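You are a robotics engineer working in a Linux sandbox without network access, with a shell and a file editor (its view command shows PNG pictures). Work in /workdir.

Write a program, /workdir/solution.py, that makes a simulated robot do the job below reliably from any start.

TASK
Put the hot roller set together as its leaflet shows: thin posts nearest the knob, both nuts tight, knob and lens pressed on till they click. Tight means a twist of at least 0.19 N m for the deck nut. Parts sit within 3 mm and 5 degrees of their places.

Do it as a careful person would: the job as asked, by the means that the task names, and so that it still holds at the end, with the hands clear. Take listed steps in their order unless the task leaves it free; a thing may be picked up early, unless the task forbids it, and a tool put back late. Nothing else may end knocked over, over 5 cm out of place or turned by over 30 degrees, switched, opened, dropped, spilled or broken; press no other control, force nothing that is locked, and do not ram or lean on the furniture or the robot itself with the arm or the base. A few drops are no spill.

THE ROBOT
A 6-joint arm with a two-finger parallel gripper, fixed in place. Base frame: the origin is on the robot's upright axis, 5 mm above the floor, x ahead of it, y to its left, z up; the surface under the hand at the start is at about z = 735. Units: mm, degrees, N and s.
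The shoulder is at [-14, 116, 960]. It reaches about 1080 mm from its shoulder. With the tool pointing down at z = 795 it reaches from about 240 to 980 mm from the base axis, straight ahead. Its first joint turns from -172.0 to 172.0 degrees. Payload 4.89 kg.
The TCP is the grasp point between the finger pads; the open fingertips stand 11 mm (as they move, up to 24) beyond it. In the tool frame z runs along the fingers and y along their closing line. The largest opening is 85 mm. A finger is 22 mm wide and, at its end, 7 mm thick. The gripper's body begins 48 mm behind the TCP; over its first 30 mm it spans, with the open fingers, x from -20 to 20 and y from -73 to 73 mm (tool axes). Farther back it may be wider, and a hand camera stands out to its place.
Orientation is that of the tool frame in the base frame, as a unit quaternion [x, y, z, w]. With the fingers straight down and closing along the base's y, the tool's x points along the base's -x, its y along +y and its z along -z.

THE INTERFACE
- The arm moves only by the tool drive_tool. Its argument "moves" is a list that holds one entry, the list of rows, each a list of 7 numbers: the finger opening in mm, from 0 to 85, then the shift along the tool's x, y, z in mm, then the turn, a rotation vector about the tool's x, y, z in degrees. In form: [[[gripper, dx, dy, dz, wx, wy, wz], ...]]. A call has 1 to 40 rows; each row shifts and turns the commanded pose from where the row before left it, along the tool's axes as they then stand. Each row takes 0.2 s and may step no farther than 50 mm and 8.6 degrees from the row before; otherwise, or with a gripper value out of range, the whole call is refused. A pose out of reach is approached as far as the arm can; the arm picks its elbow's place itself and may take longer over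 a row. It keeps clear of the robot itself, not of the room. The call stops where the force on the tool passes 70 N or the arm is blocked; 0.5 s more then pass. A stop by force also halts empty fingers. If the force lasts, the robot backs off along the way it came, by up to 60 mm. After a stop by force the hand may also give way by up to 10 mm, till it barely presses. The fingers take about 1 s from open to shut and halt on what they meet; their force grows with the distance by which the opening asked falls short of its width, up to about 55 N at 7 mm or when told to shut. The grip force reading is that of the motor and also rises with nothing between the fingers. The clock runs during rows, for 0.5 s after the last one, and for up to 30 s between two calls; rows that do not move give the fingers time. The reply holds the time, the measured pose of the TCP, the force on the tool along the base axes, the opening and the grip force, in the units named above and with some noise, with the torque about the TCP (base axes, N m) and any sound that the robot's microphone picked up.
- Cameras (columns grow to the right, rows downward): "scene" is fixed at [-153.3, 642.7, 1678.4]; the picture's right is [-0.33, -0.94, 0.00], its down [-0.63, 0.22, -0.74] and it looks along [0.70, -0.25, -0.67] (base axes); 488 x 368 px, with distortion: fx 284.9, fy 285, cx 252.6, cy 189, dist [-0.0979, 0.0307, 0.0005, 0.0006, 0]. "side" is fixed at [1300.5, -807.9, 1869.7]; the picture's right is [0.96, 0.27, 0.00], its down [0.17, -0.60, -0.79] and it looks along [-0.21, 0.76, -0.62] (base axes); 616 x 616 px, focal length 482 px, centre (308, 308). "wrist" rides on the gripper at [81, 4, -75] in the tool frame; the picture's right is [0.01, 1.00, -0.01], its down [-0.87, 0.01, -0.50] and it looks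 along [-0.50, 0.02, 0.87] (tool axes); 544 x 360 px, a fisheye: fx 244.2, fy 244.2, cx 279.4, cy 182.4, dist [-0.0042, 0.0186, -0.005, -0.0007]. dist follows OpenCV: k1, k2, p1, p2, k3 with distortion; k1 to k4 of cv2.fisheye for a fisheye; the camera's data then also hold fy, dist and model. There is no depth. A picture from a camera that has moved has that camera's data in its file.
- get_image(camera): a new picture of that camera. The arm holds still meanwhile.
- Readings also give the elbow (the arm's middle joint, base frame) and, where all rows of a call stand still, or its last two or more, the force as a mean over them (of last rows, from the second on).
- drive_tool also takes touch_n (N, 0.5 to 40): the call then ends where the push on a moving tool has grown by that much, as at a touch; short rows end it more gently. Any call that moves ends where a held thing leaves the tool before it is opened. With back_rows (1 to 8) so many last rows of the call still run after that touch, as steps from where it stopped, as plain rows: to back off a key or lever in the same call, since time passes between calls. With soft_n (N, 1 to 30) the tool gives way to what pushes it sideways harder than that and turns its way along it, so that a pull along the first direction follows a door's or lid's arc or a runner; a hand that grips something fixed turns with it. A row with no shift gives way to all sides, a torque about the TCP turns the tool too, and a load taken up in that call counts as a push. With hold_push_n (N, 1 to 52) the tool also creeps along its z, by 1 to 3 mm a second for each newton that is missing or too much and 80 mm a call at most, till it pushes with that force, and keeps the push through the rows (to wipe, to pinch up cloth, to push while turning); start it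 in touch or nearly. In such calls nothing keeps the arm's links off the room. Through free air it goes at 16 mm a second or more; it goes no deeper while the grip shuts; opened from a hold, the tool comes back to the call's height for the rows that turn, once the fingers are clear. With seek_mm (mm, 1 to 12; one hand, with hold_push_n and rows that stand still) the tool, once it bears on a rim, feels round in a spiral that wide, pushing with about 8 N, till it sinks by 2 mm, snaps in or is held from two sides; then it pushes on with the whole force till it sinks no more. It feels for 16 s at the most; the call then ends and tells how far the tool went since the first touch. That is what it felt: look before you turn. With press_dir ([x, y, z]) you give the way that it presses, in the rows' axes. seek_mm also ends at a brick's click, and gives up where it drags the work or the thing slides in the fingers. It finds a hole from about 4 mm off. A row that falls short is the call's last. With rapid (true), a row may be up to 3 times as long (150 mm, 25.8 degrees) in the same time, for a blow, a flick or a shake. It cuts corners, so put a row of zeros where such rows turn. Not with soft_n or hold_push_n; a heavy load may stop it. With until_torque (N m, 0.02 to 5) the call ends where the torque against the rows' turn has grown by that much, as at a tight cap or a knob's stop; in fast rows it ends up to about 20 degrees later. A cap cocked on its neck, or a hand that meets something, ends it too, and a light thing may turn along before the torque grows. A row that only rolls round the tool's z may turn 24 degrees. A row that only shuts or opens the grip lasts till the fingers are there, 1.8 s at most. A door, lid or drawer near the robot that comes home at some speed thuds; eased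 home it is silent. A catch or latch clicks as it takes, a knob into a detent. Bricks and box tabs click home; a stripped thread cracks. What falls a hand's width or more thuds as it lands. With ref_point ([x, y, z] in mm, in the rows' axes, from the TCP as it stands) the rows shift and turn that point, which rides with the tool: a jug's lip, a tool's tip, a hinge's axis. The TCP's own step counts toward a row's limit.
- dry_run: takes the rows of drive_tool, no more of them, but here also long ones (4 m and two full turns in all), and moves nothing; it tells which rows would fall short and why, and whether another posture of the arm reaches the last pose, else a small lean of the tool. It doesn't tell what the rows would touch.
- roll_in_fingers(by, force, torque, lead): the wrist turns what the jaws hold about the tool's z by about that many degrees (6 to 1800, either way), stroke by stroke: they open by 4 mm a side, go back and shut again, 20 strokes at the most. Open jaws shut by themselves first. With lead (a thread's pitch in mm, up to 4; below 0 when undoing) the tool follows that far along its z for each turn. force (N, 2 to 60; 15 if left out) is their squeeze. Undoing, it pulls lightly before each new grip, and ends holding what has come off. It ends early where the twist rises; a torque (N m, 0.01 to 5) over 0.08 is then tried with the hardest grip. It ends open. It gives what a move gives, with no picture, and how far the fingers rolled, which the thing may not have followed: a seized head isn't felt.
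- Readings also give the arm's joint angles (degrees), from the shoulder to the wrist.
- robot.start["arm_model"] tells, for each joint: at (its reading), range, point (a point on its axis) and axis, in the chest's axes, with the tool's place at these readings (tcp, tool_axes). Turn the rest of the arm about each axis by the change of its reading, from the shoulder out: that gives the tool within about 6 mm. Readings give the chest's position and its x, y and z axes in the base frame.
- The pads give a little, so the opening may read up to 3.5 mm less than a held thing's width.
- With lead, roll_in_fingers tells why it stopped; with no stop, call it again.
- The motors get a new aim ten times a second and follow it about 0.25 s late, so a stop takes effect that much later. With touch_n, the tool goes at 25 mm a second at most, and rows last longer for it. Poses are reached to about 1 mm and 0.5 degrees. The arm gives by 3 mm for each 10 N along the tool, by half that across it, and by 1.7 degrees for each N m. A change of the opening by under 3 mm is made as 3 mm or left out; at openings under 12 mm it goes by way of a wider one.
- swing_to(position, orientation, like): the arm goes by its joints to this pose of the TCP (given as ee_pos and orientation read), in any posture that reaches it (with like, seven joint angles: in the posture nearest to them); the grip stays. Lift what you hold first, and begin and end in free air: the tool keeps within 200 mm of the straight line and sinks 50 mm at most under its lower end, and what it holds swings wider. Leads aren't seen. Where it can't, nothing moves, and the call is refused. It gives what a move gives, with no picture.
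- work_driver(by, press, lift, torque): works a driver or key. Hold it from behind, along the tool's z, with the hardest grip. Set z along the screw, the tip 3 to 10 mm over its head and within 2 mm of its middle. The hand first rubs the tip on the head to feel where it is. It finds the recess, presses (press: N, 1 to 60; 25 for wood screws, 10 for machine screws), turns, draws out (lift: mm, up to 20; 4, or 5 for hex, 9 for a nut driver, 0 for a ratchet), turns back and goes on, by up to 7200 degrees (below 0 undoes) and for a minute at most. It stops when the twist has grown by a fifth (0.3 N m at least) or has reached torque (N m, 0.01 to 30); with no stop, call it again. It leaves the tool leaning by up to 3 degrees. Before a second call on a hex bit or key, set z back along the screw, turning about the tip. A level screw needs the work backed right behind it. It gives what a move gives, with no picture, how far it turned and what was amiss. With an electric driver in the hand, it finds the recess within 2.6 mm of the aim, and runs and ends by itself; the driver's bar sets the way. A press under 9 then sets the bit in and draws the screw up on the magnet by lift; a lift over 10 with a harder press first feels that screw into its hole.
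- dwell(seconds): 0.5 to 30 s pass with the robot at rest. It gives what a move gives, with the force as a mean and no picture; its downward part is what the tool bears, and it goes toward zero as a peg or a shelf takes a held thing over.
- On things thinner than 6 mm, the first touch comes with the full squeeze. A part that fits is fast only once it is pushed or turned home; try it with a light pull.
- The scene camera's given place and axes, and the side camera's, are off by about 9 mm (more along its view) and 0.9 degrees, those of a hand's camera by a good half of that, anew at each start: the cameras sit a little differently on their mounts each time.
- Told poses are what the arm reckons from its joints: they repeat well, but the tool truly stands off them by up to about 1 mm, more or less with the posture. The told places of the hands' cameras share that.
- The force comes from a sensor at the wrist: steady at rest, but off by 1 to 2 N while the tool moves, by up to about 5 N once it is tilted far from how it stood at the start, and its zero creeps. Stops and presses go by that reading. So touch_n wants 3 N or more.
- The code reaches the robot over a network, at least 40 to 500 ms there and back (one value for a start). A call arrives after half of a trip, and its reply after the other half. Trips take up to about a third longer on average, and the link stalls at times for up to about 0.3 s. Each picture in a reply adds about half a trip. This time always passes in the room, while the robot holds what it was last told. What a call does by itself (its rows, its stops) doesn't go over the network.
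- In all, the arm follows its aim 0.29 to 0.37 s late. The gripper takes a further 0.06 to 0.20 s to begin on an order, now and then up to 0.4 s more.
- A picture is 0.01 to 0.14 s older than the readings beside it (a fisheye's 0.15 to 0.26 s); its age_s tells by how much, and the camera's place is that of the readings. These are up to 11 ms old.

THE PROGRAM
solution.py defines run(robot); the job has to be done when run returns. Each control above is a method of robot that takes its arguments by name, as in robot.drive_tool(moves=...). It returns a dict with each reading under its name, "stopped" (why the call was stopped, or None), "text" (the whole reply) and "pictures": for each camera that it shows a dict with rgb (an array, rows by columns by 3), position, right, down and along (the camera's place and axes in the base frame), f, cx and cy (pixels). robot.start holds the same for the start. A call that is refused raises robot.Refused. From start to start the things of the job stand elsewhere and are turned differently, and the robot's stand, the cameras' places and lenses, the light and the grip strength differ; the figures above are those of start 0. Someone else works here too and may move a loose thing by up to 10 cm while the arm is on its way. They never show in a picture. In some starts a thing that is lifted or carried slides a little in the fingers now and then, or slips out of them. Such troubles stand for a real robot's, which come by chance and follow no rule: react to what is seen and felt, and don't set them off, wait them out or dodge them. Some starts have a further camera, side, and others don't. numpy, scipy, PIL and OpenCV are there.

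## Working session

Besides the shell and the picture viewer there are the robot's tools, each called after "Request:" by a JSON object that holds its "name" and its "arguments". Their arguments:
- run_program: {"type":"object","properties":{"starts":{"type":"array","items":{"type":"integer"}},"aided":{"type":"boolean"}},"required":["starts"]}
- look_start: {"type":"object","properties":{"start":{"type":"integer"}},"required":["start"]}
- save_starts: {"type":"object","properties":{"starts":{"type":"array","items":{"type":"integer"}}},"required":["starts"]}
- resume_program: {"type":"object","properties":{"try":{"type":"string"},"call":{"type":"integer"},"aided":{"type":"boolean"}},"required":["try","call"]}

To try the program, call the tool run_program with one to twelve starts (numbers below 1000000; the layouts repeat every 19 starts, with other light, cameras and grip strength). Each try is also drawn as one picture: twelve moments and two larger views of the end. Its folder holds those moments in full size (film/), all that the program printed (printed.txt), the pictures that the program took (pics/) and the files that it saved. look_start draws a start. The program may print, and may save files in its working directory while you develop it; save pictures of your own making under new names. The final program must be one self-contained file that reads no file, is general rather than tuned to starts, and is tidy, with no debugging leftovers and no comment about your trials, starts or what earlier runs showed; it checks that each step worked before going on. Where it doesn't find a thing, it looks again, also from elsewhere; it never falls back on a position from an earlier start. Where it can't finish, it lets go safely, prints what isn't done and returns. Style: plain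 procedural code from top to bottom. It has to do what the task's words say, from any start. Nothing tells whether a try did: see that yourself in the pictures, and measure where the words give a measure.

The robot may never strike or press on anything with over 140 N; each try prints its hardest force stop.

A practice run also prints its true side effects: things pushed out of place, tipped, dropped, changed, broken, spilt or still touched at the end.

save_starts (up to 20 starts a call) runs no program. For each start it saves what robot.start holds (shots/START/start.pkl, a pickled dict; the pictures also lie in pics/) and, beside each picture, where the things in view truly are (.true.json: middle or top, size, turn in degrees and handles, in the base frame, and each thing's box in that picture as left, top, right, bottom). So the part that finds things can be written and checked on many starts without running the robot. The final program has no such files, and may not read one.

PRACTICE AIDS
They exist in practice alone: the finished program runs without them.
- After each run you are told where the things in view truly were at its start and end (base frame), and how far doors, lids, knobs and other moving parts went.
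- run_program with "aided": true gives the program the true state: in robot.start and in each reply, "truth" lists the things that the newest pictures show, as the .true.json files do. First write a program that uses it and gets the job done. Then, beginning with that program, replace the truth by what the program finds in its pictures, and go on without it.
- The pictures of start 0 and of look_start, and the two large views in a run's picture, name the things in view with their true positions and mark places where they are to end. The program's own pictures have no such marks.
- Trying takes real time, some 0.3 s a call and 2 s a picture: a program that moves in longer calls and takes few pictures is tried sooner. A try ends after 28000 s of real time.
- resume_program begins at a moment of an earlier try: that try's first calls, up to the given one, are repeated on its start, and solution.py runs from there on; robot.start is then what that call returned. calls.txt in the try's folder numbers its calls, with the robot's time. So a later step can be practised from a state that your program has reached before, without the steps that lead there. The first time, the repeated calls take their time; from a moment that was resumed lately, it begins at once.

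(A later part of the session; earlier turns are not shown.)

View /workdir/v/wrist0.png

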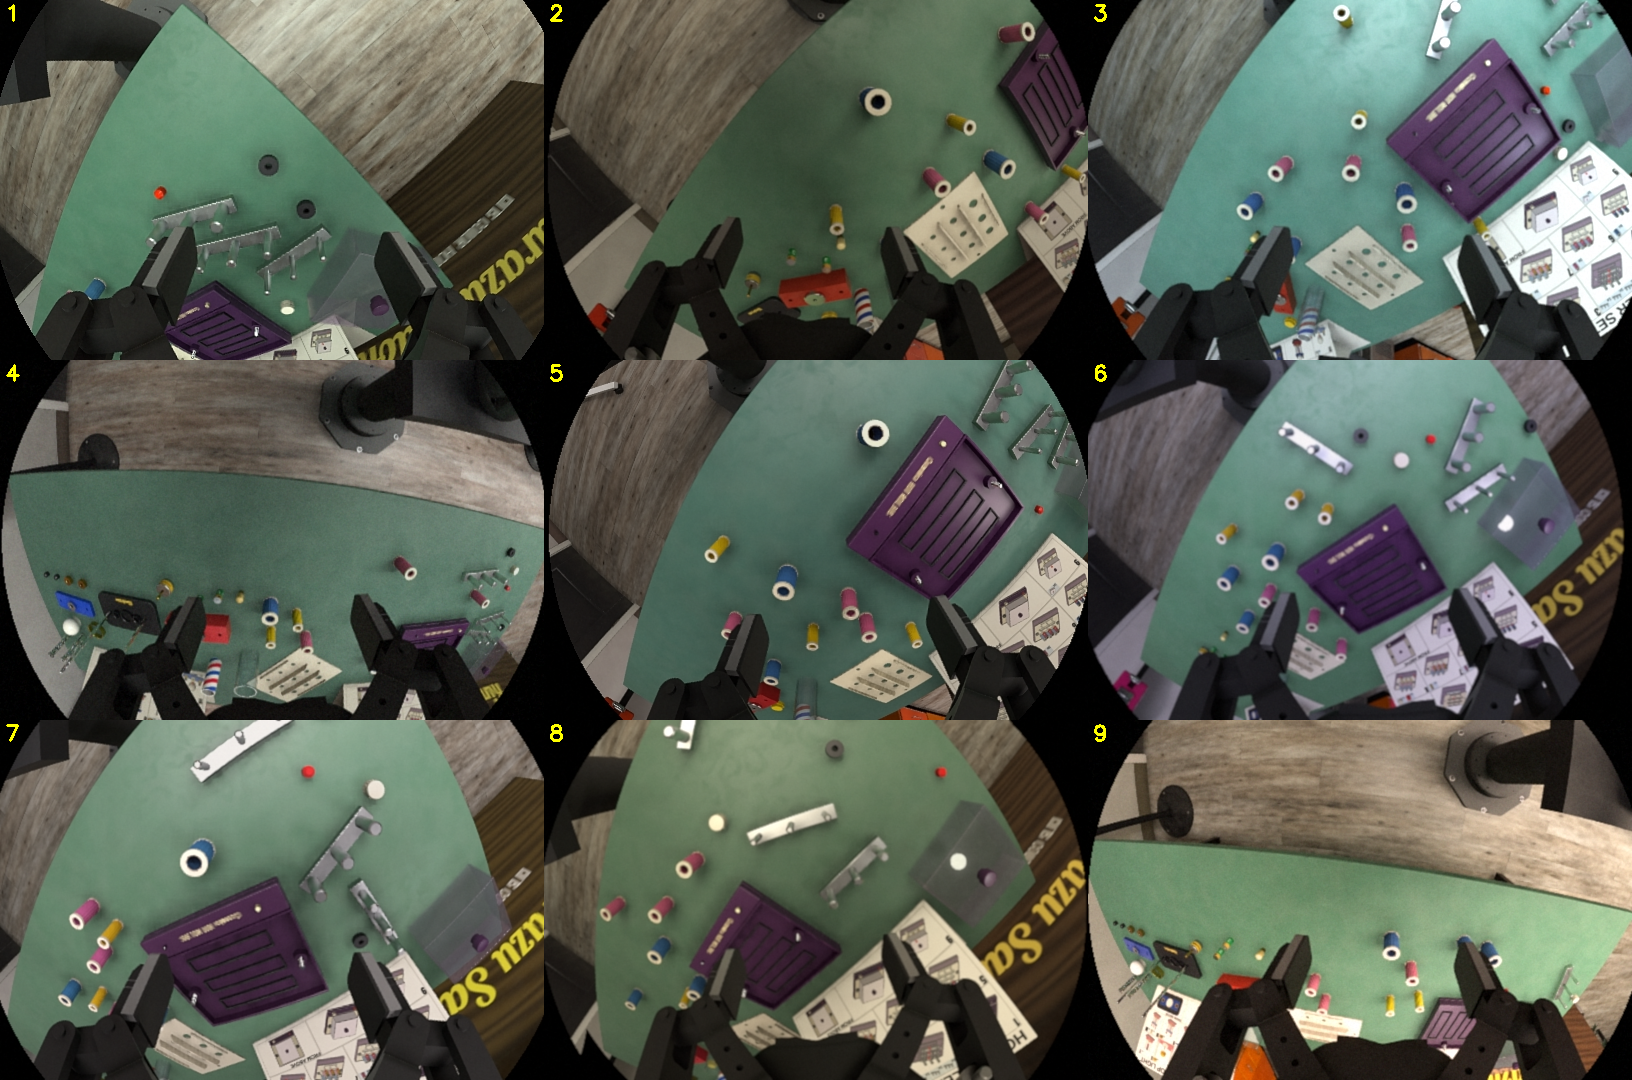

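View /workdir/v/scene0.png

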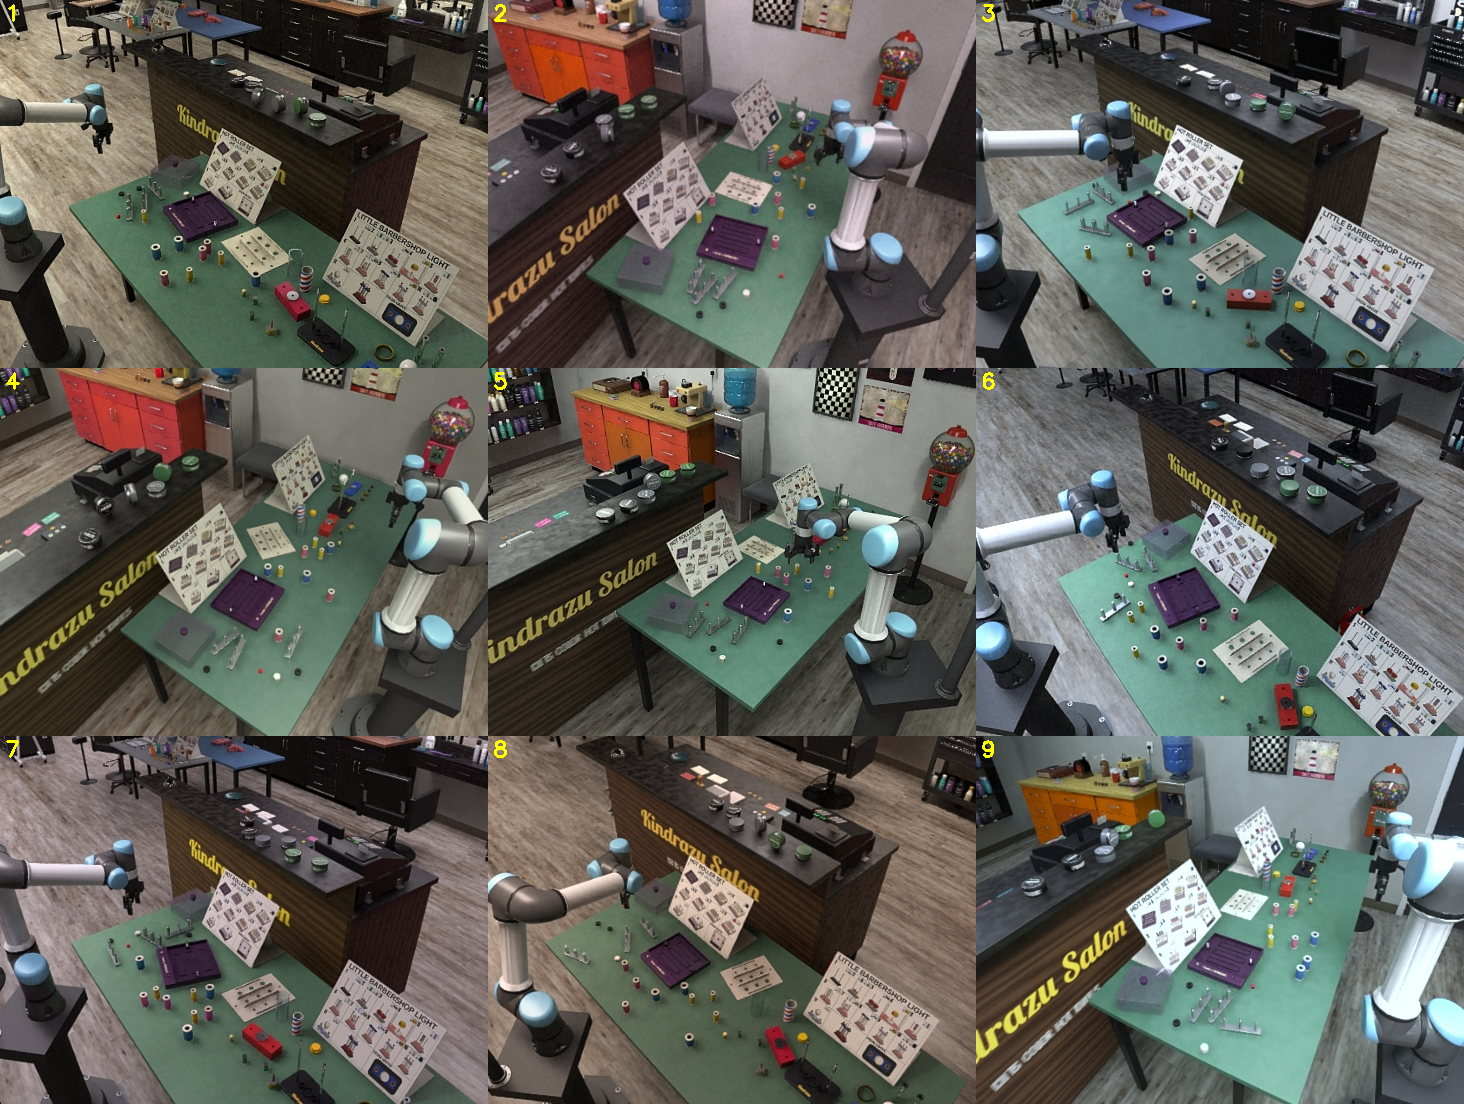

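```bash
cd /workdir; mkdir -p dev; cat > dev/base.py <<'E'
import numpy as np, cv2, pickle, time
from scipy.spatial.transform import Rotation as Rot

def unit(v):
    v=np.asarray(v,float); return v/np.linalg.norm(v,axis=-1,keepdims=True)
def cam_axes(p): return np.array([p['right'],p['down'],p['along']],float)
def project(p,P):
    P=np.asarray(P,float); c=(P-np.asarray(p['position']))@cam_axes(p).T
    x,y,z=c[...,0],c[...,1],c[...,2]
    d=p.get('dist'); fy=p.get('fy',p['f'])
    if p.get('model')=='fisheye':
        r=np.hypot(x,y)+1e-9; t=np.arctan2(r,z); t2=t*t
        k=t*(1+t2*(d[0]+t2*(d[1]+t2*(d[2]+t2*d[3]))))/r
        u,v=x*k,y*k
    else:
        z=np.maximum(z,1e-3); u,v=x/z,y/z
        if d is not None:
            r2=u*u+v*v; k=1+r2*(d[0]+r2*(d[1]+r2*d[4]))
            u,v=u*k+2*d[2]*u*v+d[3]*(r2+2*u*u), v*k+d[2]*(r2+2*v*v)+2*d[3]*u*v
    return np.stack([p['f']*u+p['cx'],fy*v+p['cy']],-1)
def rays(p,uv):
    uv=np.asarray(uv,float); d=p.get('dist'); fy=p.get('fy',p['f'])
    a=(uv[...,0]-p['cx'])/p['f']; b=(uv[...,1]-p['cy'])/fy
    if p.get('model')=='fisheye':
        rd=np.hypot(a,b)+1e-9; t=rd.copy()
        for _ in range(8):
            t2=t*t; t=rd/(1+t2*(d[0]+t2*(d[1]+t2*(d[2]+t2*d[3]))))
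        c=np.stack([a/rd*np.sin(t),b/rd*np.sin(t),np.cos(t)],-1)
    else:
        u,v=a,b
        if d is not None:
            for _ in range(10):
                r2=u*u+v*v; k=1+r2*(d[0]+r2*(d[1]+r2*d[4]))
                u,v=(a-2*d[2]*u*v-d[3]*(r2+2*u*u))/k,(b-d[2]*(r2+2*v*v)-2*d[3]*u*v)/k
        c=unit(np.stack([u,v,np.ones_like(u)],-1))
    return c@cam_axes(p)
def on_plane(p,uv,z):
    r=rays(p,uv); o=np.asarray(p['position'],float)
    return o+r*((z-o[2])/r[...,2])[...,None]
def triang(obs):
    A=np.zeros((3,3)); b=np.zeros(3)
    for p,uv in obs:
        r=rays(p,uv); M=np.eye(3)-np.outer(r,r); A+=M; b+=M@np.asarray(p['position'])
    return np.linalg.solve(A,b)
E
python3 - <<'E'
import sys; sys.path.insert(0,'/workdir/dev')
from base import *
d=pickle.load(open('/workdir/shots/0/start.pkl','rb')); P=d['pictures']
print(on_plane(P['side'],[(241,295.5),(283,359)],735))
print(on_plane(P['wrist'],[(897/2.5,532/2.5),(568/2.5,724/2.5)],735))
for z in (900,950,1000): print(z,on_plane(P['side'],[(272,233),(321,290)],z))
print(on_plane(P['side'],[(80+998/4,230+455/4)],735))
E
```

```text
[[636.15829764 585.33937348 735.        ]
 [905.3517431  291.03138953 735.        ]]
[[656.92523595 582.57175466 735.        ]
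 [925.1962515  278.02179259 735.        ]]
900 [[694.92139861 811.82396883 900.        ]
 [983.93345431 485.74018465 900.        ]]
950 [[ 726.14644767  728.30721268  950.        ]
 [1000.25636581  419.03707108  950.        ]]
1000 [[ 757.37149673  644.79045652 1000.        ]
 [1016.57927731  352.33395751 1000.        ]]
[[1037.68239844  406.60825777  735.        ]]
```

```bash
cd /workdir; cat > dev/ex_base.py <<'E'
class S: pass
G=S()
def upd(r):
    G.r=r
    if 'ee_pos' in r:
        G.p=np.array(r['ee_pos'],float); G.R=Rot.from_quat(r['orientation']).as_matrix()
    return r
def frame(yaw,tilt=0.0):
    # yaw: direction in which camera looks (tool -x); tilt: fingers lean forward
    return Rot.from_euler('z',yaw,degrees=True).as_matrix()@Rot.from_euler('y',-tilt,degrees=True).as_matrix()@np.diag([-1.,1,-1])
def rows_to(p0,R0,p1,R1,g,step=40,astep=8):
    w=Rot.from_matrix(R0.T@R1).as_rotvec(); n=int(max(1,np.ceil(np.linalg.norm(p1-p0)/step),np.ceil(np.degrees(np.linalg.norm(w))/astep)))
    rows=[]; R=R0
    for i in range(n):
        rows.append([g,*(R.T@(p1-p0)/n),*np.degrees(w/n)]); R=R@Rot.from_rotvec(w/n).as_matrix()
    return [[float(x) for x in r] for r in rows]
def go(p,R,g=85,step=40,**kw):
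    rows=rows_to(G.p,G.R,np.array(p,float),R,g,step)
    while rows:
        r=upd(G.robot.drive_tool(moves=[rows[:40]],**kw)); rows=rows[40:]
        if r['stopped']: print('STOP',r['stopped']); break
    print('go',np.round(p,1),'err',np.round(G.p-p,2),np.round(np.degrees(Rot.from_matrix(R.T@G.R).as_rotvec()),2),r['clock'],r['joint angles'])
    return r
def shot(name,cam='wrist'):
    r=G.robot.get_image(camera=cam); p=dict(r['pictures'][cam]); p['ee']=G.p; p['R']=G.R; p['truth']=r.get('truth')
    pickle.dump(p,open(name+'.pkl','wb')); return r
def cam_at(c,R,g=85): return go(np.array(c)-R@G.camoff,R,g)
def init(robot):
    G.robot=robot; upd(robot.start)
    if 'wrist' in robot.start.get('pictures',{}):
        G.camoff=G.R.T@(robot.start['pictures']['wrist']['position']-G.p)
E
cat > dev/ex1.py <<'E'
def run(robot):
    init(robot)
    print([m for m in dir(robot) if not m.startswith('_')])
    c=np.array([839,464,868.]); n=np.array([-.69,-.607,.39]); t=np.array([.66,-.75,0]); u=np.cross(n,t)
    if u[2]<0: u=-u
    R=frame(41.3,42)
    r=cam_at(c+n*260,R); print(r['text'],list(r.keys()),list(r['pictures'].keys()))
    r=shot('leaf0'); print(r['text'],list(r.keys()))
    k=1
    for a,b in [(-120,70),(0,70),(120,70),(120,-30),(0,-30),(-120,-30)]:
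        cam_at(c+n*175+t*a+u*b,R); shot(f'leaf{k}'); k+=1
    cam_at(c+n*300,R)
    R=frame(45,0)
    for k,p in enumerate([(646,257,950),(646,257,860),(580,190,840),(556,384,830),(468,447,850),(398,243,850),(330,480,830),(511,658,900),(700,0,880)]):
        go(p,R); r=shot(f'p{k}')
        print([ (t['name'],t['centre'],t['size']) for t in r['truth']['things']] if isinstance(r['truth'],dict) else [(t['name'],t['centre'],t['size']) for t in r['truth'] if 'roller' not in t['name']])
    go((850,100,1000),frame(20,0)); shot('d0')
    print(robot.dry_run(moves=[[[85,-200,0,230,0,0,0]]])['text'])
    go((980,150,900),frame(20,15)); shot('d1')
    go((700,100,1000),frame(0,0))
E
cat dev/base.py dev/ex_base.py dev/ex1.py > solution.py
```

```text
(no output)
```

Request:
{"name": "run_program", "arguments": {"starts": [0], "aided": true}}

```text
start 0: the program ran to its end; ended at 40 s after 39 calls; force stops 0; side effects: none; picture: runs/002_start0/film.png
truly, at the start (base frame, mm): roller case middle [646.0, 257.0, 759.0], turned -45.0 degrees; thin post heater middle [398.0, 243.0, 766.0], turned 74.0 degrees; small hot roller middle [622.0, -54.0, 763.0], turned 115.0 degrees; small hot roller middle [809.0, -113.0, 763.0], turned 76.0 degrees; small hot roller middle [631.0, 46.0, 763.0], turned 60.0 degrees; medium post heater middle [468.0, 447.0, 766.0], turned 83.0 degrees; medium hot roller middle [469.0, 45.0, 763.0], turned 85.0 degrees; medium hot roller middle [715.0, -14.0, 763.0], turned 11.0 degrees; medium hot roller middle [739.0, 28.0, 763.0], turned -63.0 degrees; thick post heater middle [210.0, 350.0, 766.0], turned 114.0 degrees; large hot roller middle [773.0, 376.0, 763.0], turned -165.0 degrees; large hot roller middle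 [882.0, 24.0, 763.0], turned 118.0 degrees; large hot roller middle [757.0, -49.0, 763.0], turned -156.0 degrees; roller deck middle [1063.0, 167.0, 745.0], turned -47.0 degrees; roller lid middle [511.0, 658.0, 779.0], turned -42.0 degrees; deck nut middle [556.0, 384.0, 742.0], turned 26.0 degrees
truly, at the end (base frame, mm): roller case middle [646.0, 257.0, 759.0], turned -45.0 degrees; thin post heater middle [398.0, 243.0, 766.0], turned 74.0 degrees; small hot roller middle [622.0, -54.0, 763.0], turned 115.0 degrees; small hot roller middle [809.0, -113.0, 763.0], turned 76.0 degrees; small hot roller middle [631.0, 46.0, 763.0], turned 60.0 degrees; medium post heater middle [468.0, 447.0, 766.0], turned 83.0 degrees; medium hot roller middle [469.0, 45.0, 763.0], turned 85.0 degrees; medium hot roller middle [715.0, -14.0, 763.0], turned 11.0 degrees; medium hot roller middle [739.0, 28.0, 763.0], turned -63.0 degrees; thick post heater middle [210.0, 350.0, 766.0], turned 114.0 degrees; large hot roller middle [773.0, 376.0, 763.0], turned -165.0 degrees; large hot roller middle [882.0, 24.0, 763.0], turned 118.0 degrees; large hot roller middle [757.0, -49.0, 763.0], turned -156.0 degrees; roller deck middle [1063.0, 167.0, 745.0], turned -47.0 degrees; roller lid middle [511.0, 658.0, 779.0], turned -42.0 degrees; deck nut middle [556.0, 384.0, 742.0], turned 26.0 degrees
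), ('medium post heater', [468.0, 447.0, 766.0], [141.0, 23.0, 62.0]), ('thick post heater', [210.0, 350.0, 766.0], [141.0, 23.0, 62.0]), ('deck nut', [556.0, 384.0, 742.0], [26.0, 26.0, 15.0])]
go [468 447 850] err [ 0.2 -0.1  0.3] [-0.15  0.06 -0.03] 22.1 [34.7, 26.2, 0.0, 103.2, 129.2, 89.8, -10.3]
[('thin post heater', [398.0, 243.0, 766.0], [141.0, 23.0, 62.0]), ('medium post heater', [468.0, 447.0, 766.0], [141.0, 23.0, 62.0]), ('thick post heater', [210.0, 350.0, 766.0], [141.0, 23.0, 62.0]), ('deck nut', [556.0, 384.0, 742.0], [26.0, 26.0, 15.0])]
go [398 243 850] err [0.3 0.2 1. ] [-0.47 -0.07 -0.03] 24.2 [16.7, 4.3, 0.0, 133.6, 137.7, 89.6, -28.3]
[('thin post heater', [398.0, 243.0, 766.0], [141.0, 23.0, 62.0]), ('medium post heater', [468.0, 447.0, 766.0], [141.0, 23.0, 62.0]), ('thick post heater', [210.0, 350.0, 766.0], [141.0, 23.0, 62.0]), ('deck nut', [556.0, 384.0, 742.0], [26.0, 26.0, 15.0])]
go [330 480 830] err [-0.6 -0.5 -1.9] [ 0.32  0.13 -0.03] 26.6 [46.7, 22.4, 0.0, 113.6, 136.0, 90.3, 1.7]
[('thin post heater', [398.0, 243.0, 766.0], [141.0, 23.0, 62.0]), ('medium post heater', [468.0, 447.0, 766.0], [141.0, 23.0, 62.0]), ('thick post heater', [210.0, 350.0, 766.0], [141.0, 23.0, 62.0]), ('deck nut', [556.0, 384.0, 742.0], [26.0, 26.0, 15.0])]
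go [511 658 900] err [ 0.5 -0.4 -0.3] [ 0.32  0.13 -0.03] 28.8 [45.9, 46.9, 0.0, 59.2, 105.9, 90.3, 1.0]
[('thin post heater', [398.0, 243.0, 766.0], [141.0, 23.0, 62.0]), ('medium post heater', [468.0, 447.0, 766.0], [141.0, 23.0, 62.0]), ('thick post heater', [210.0, 350.0, 766.0], [141.0, 23.0, 62.0]), ('deck nut', [556.0, 384.0, 742.0], [26.0, 26.0, 15.0])]
go [700   0 880] err [ 0.5  2.1 -3.7] [-0.34 -0.39 -0.13] 33.3 [-12.1, 28.0, 0.0, 95.6, 123.5, 89.5, -57.1]
[('thin post heater', [398.0, 243.0, 766.0], [141.0, 23.0, 62.0]), ('medium post heater', [468.0, 447.0, 766.0], [141.0, 23.0, 62.0]), ('thick post heater', [210.0, 350.0, 766.0], [141.0, 23.0, 62.0]), ('deck nut', [556.0, 384.0, 742.0], [26.0, 26.0, 15.0])]
go [ 850  100 1000] err [-0.3 -0.4 -1.2] [0.05 0.36 0.08] 35.3 [-2.4, 43.8, 0.0, 49.9, 93.5, 90.2, -22.3]
would fall short: row 1 (row 1: joint 3 at its end (1 is at the shoulder); short by 119.0 mm and 0.0 degrees; no clear posture reaches the last pose from here)
go [980 150 900] err [0.6 1.1 0.8] [-0.14 -0.08  0.03] 37.3 [-0.3, 61.9, 0.0, 35.4, 111.5, 84.7, -19.6]
go [ 700  100 1000] err [ 0.9 -0.6 -1. ] [-0.11 -0.34  0.  ] 39.7 [-3.2, 21.8, 0.0, 85.2, 107.4, 89.9, -3.2]
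```

```bash
cd /workdir; ls runs/*; ls runs/002_start0/pics | head -20; head -c 5000 runs/002_start0/printed.txt; head -5 runs/002_start0/calls.txt | cut -c1-300
```

```text
calls.txt
d0.pkl
d1.pkl
film
film.png
leaf0.pkl
leaf1.pkl
leaf2.pkl
leaf3.pkl
leaf4.pkl
leaf5.pkl
leaf6.pkl
p0.pkl
p1.pkl
p2.pkl
p3.pkl
p4.pkl
p5.pkl
p6.pkl
p7.pkl
p8.pkl
pics
printed.txt
solution.py
000_scene.json
000_scene.png
000_side.json
000_side.png
000_wrist.json
000_wrist.png
002_wrist.json
002_wrist.png
004_wrist.json
004_wrist.png
007_wrist.json
007_wrist.png
009_wrist.json
009_wrist.png
011_wrist.json
011_wrist.png
013_wrist.json
013_wrist.png
016_wrist.json
016_wrist.png
['Refused', 'start']
go [745.6 376.1 968.5] err [-0.02 -0.11  0.11] [-0.19  0.11 -0.16] 2.4 [13.1, 31.1, 0.0, 96.0, 165.4, 71.4, -21.9]
clock: 2.4
ee_pos: [745.6, 376.0, 968.6]
orientation: [-0.331, 0.873, 0.127, 0.334]
contact_force: [-0.3, 1.3, -1.6]
moment: [-0.03, -0.15, -0.13]
opening: 85.2
grip_force: 0.0
joint angles: [13.1, 31.1, 0.0, 96.0, 165.4, 71.4, -21.9]
elbow: [272.0, 57.0, 1324.0]
joints allow a turn about the tool's z of: [190.0, -150.0]
chest position: [0.1, -0.1, 959.9]
chest axes: [[1.0, -0.0001, -0.0001], [0.0001, 1.0, 0.0], [0.0001, 0.0, 1.0]] ['stopped', 'text', 'clock', 'ee_pos', 'orientation', 'contact_force', 'moment', 'opening', 'grip_force', 'joint angles', 'elbow', "joints allow a turn about the tool's z of", 'chest position', 'chest axes', 'truth', 'pictures'] []
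taken ['stopped', 'text', 'taken', 'truth', 'pictures']
go [745.5 535.7 999.6] err [ 0.16  0.48 -0.2 ] [0.13 0.07 0.27] 4.2 [26.4, 39.4, 0.0, 77.0, 157.3, 80.3, -10.9]
go [824.7 445.7 999.6] err [0.16 0.08 0.7 ] [ 0.11 -0.24 -0.43] 5.8 [17.2, 41.3, 0.0, 73.3, 154.3, 74.1, -18.8]
go [903.9 355.7 999.6] err [-0.04 -0.52 -0.4 ] [0.06 0.18 0.18] 7.4 [8.9, 45.9, 0.0, 64.5, 147.4, 69.0, -25.1]
go [874.7 330.  907.8] err [-0.19  1.22  0.11] [-0.04 -0.12  0.02] 8.9 [7.3, 47.2, 0.0, 77.1, 161.1, 67.9, -26.6]
go [795.5 420.  907.8] err [ 0.51 -0.08  0.01] [-0.04 -0.12  0.02] 10.3 [15.8, 43.4, 0.0, 85.2, 167.8, 73.2, -19.5]
go [716.3 510.  907.8] err [-0.39 -0.08  0.21] [-0.04 -0.12  0.02] 12.0 [25.5, 41.7, 0.0, 88.9, 171.6, 79.4, -11.9]
go [718.  351.8 984.1] err [-0.42  0.17  0.41] [-0.18 -0.14 -0.05] 13.8 [11.3, 25.8, 0.0, 102.0, 165.8, 70.2, -23.2]
go [646 257 950] err [-0.2 -0.1  0.2] [-0.26  0.02  0.33] 15.8 [11.6, 23.2, 0.0, 90.6, 113.7, 89.9, -33.2]
[('thin post heater', [398.0, 243.0, 766.0], [141.0, 23.0, 62.0]), ('medium post heater', [468.0, 447.0, 766.0], [141.0, 23.0, 62.0]), ('thick post heater', [210.0, 350.0, 766.0], [141.0, 23.0, 62.0]), ('deck nut', [556.0, 384.0, 742.0], [26.0, 26.0, 15.0])]
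go [646 257 860] err [-0.3 -1.1  0.1] [ 0.34  0.39 -0.03] 17.2 [11.7, 29.2, 0.0, 96.4, 125.5, 90.5, -33.3]
[('thin post heater', [398.0, 243.0, 766.0], [141.0, 23.0, 62.0]), ('medium post heater', [468.0, 447.0, 766.0], [141.0, 23.0, 62.0]), ('thick post heater', [210.0, 350.0, 766.0], [141.0, 23.0, 62.0]), ('deck nut', [556.0, 384.0, 742.0], [26.0, 26.0, 15.0])]
go [580 190 840] err [ 0.6  0.2 -0.4] [ 0.09 -0.21 -0.03] 18.7 [6.1, 21.6, 0.0, 112.8, 134.6, 89.9, -39.0]
[('thin post heater', [398.0, 243.0, 766.0], [141.0, 23.0, 62.0]), ('medium post heater', [468.0, 447.0, 766.0], [141.0, 23.0, 62.0]), ('thick post heater', [210.0, 350.0, 766.0], [141.0, 23.0, 62.0]), ('deck nut', [556.0, 384.0, 742.0], [26.0, 26.0, 15.0])]
go [556 384 830] err [-0.9  0.1  0.3] [ 0.15 -0.06 -0.03] 20.7 [25.5, 30.3, 0.0, 100.3, 130.6, 90.1, -19.5]
[('thin post heater', [398.0, 243.0, 766.0], [141.0, 23.0, 62.0]), ('medium post heater', [468.0, 447.0, 766.0], [141.0, 23.0, 62.0]), ('thick post heater', [210.0, 350.0, 766.0], [141.0, 23.0, 62.0]), ('deck nut', [556.0, 384.0, 742.0], [26.0, 26.0, 15.0])]
go [468 447 850] err [ 0.2 -0.1  0.3] [-0.15  0.06 -0.03] 22.1 [34.7, 26.2, 0.0, 103.2, 129.2, 89.8, -10.3]
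[('thin post heater', [398.0, 243.0, 766.0], [141.0, 23.0, 62.0]), ('medium post heater', [468.0, 447.0, 766.0], [141.0, 23.0, 62.0]), ('thick post heater', [210.0, 350.0, 766.0], [141.0, 23.0, 62.0]), ('deck nut', [556.0, 384.0, 742.0], [26.0, 26.0, 15.0])]
go [398 243 850] err [0.3 0.2 1. ] [-0.47 -0.07 -0.03] 24.2 [16.7, 4.3, 0.0, 133.6, 137.7, 89.6, -28.3]
[('thin post heater', [398.0, 243.0, 766.0], [141.0, 23.0, 62.0]), ('medium post heater', [468.0, 447.0, 766.0], [141.0, 23.0, 62.0]), ('thick post heater', [210.0, 350.0, 766.0], [141.0, 23.0, 62.0]), ('deck nut', [556.0, 384.0, 742.0], [26.0, 26.0, 15.0])]
go [330 480 830] err [-0.6 -0.5 -1.9] [ 0.32  0.13 -0.03] 26.6 [46.7, 22.4, 0.0, 113.6, 136.0, 90.3, 1.7]
[('thin post heater', [398.0, 243.0, 766.0], [141.0, 23.0, 62.0]), ('medium post heater', [468.0, 447.0, 766.0], [141.0, 23.0, 62.0]), ('thick post heater', [210.0, 350.0, 766.0], [141.0, 23.0, 62.0]), ('deck nut', [556.0, 384.0, 742.0], [26.0, 26.0, 15.0])]
go [511 658 900] err [ 0.5 -0.4 -0.3] [ 0.32  0.13 -0.03] 28.8 [45.9, 46.9, 0.0, 59.2, 105.9, 90.3, 1.0]
[('thin post heater', [398.0, 243.0, 766.0], [141.0, 23.0, 62.0]), ('medium post heater', [468.0, 447.0, 766.0], [141.0, 23.0, 62.0]), ('thick post heater', [210.0, 350.0, 766.0], [141.0, 23.0, 62.0]), ('deck nut', [556.0, 384.0, 742.0], [26.0, 26.0, 15.0])]
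go [700   0 880] err [ 0.5  2.1 -3.7] [-0.34 -0.39 -0.13] 33.3 [-12.1, 28.0, 0.0, 95.6, 123.5, 89.5, -57.1]
[('thin post heater', [398.0, 243.0, 766.0], [141.0, 23.0, 62.0]), ('medium post heater', [468.0, 447.0, 766.0], [141.0, 23.0, 62.0]), ('thick post heater', [210.0, 350.0, 766.0], [141.0, 23.0, 62.0]), ('deck nut', [556.0, 384.0, 742.0], [26.0, 26.0, 15.0])]
go [ 850  100 1000] err [-0.3 -0.4 -1.2] [0.05 0.361 2.4 s drive_tool
2 2.4 s get_image
3 4.2 s drive_tool
4 4.3 s get_image
5 5.8 s drive_tool
```

```bash
cd /workdir; cat > dev/tools.py <<'E'
from base import *
def mont(ims,n):
    h=max(i.shape[0] for i in ims); w=max(i.shape[1] for i in ims)
    ims=[cv2.copyMakeBorder(i,0,h-i.shape[0],0,w-i.shape[1],cv2.BORDER_CONSTANT) for i in ims]
    while len(ims)%n: ims.append(np.zeros_like(ims[0]))
    return np.vstack([np.hstack(ims[i:i+n]) for i in range(0,len(ims),n)])
def L(f): return pickle.load(open(f,'rb'))
def W(n,im): cv2.imwrite('/workdir/v/'+n+'.png',np.ascontiguousarray(im[...,::-1]) if im.ndim==3 else im)
def up(im,s): return cv2.resize(im,None,fx=s,fy=s,interpolation=cv2.INTER_CUBIC)
def rect(p,c,a,b,w,h,res):
    X,Y=np.meshgrid(np.arange(-w/2,w/2,res),np.arange(-h/2,h/2,res))
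    P=np.asarray(c,float)+X[...,None]*np.asarray(a)+Y[...,None]*np.asarray(b)
    uv=project(p,P).astype(np.float32)
    return cv2.remap(p['rgb'],uv[...,0],uv[...,1],cv2.INTER_CUBIC)
E
python3 - <<'E'
import sys; sys.path.insert(0,'/workdir/dev')
from tools import *
ims=[up(L(f'/workdir/runs/002_start0/leaf{k}.pkl')['rgb'][::-1,::-1][60:,60:-60],2) for k in (1,3,6,4)]
W('a',mont(ims,2))
E
```

```text
(no output)
```

View /workdir/v/a.png

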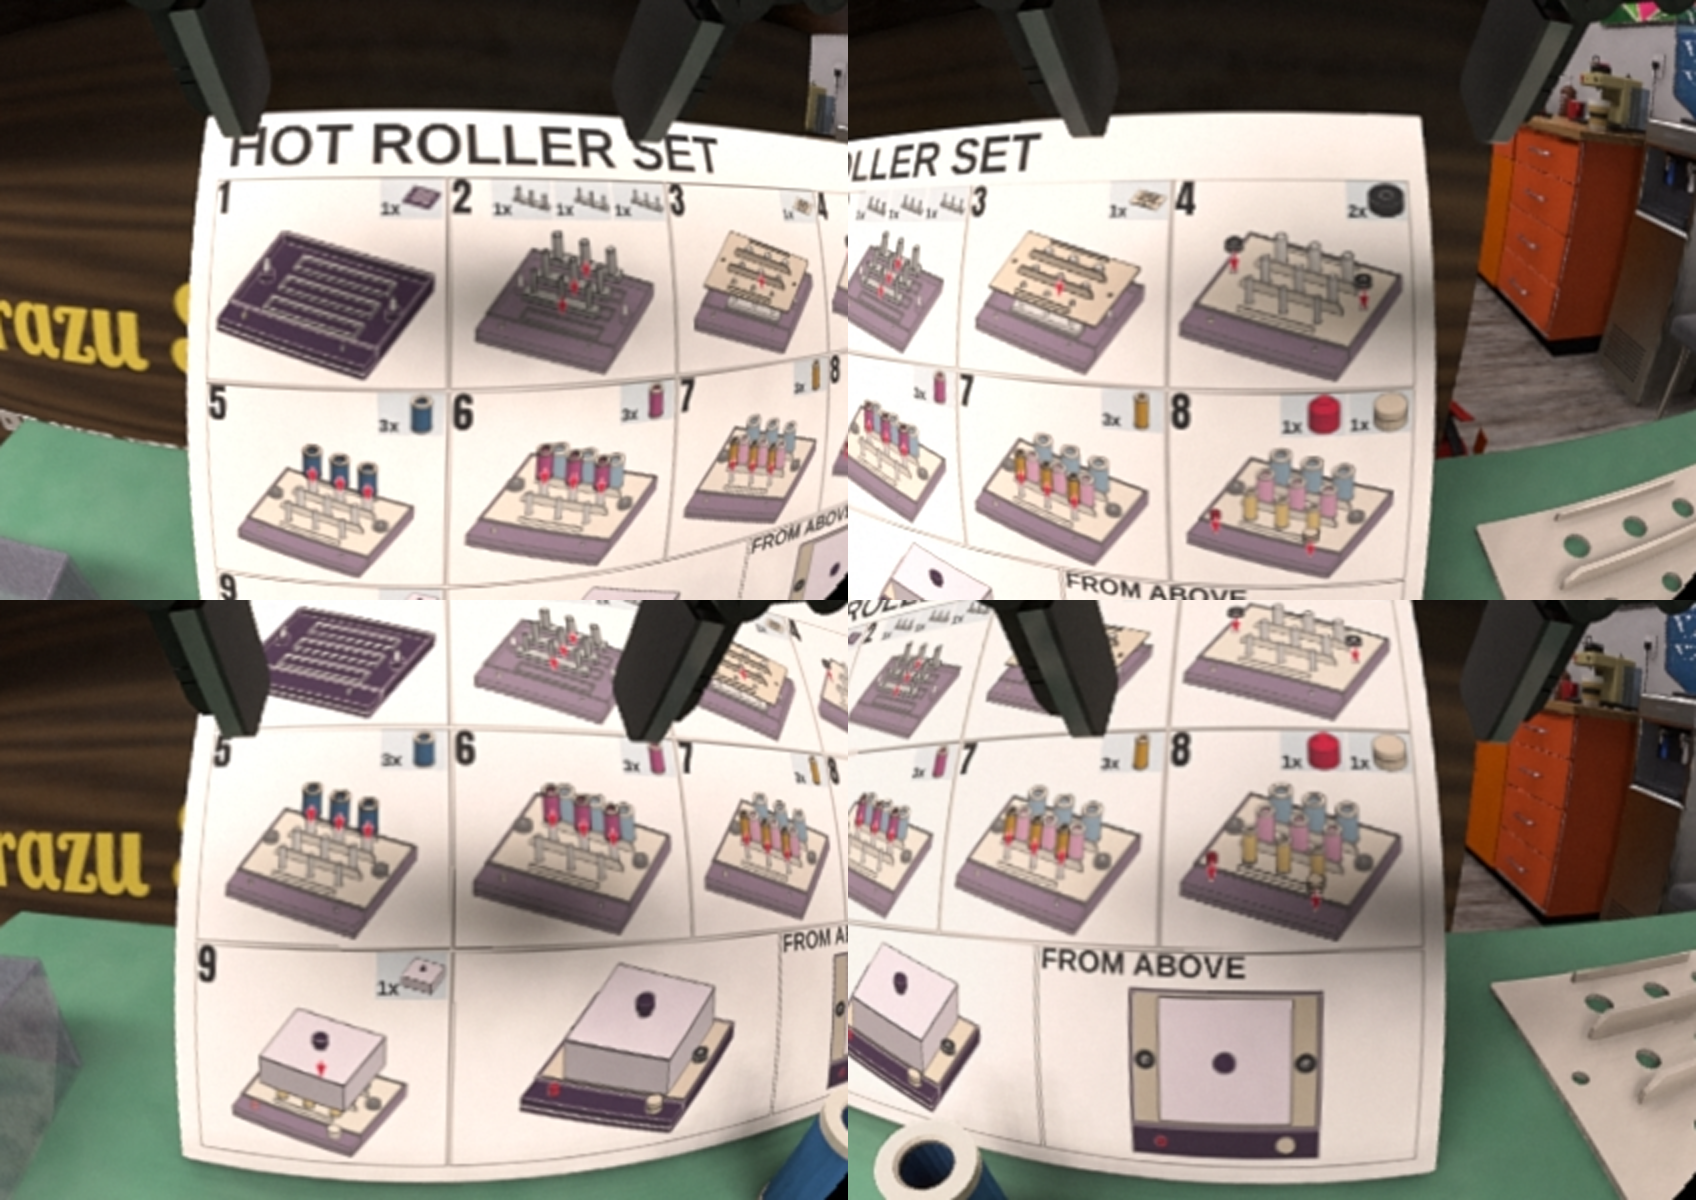

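```bash
cd /workdir; python3 - <<'E'
import sys; sys.path.insert(0,'/workdir/dev')
from tools import *
ims=[up(L(f'/workdir/runs/002_start0/{k}.pkl')['rgb'][:300,60:-60],2) for k in ('p0','p1','p2','p3')]
W('a',mont(ims,2))
ims=[up(L(f'/workdir/runs/002_start0/{k}.pkl')['rgb'][:300,60:-60],2) for k in ('p5','p6','p7','p8','d0','d1')]
W('b',mont(ims,2))
E
```

```text
(no output)
```

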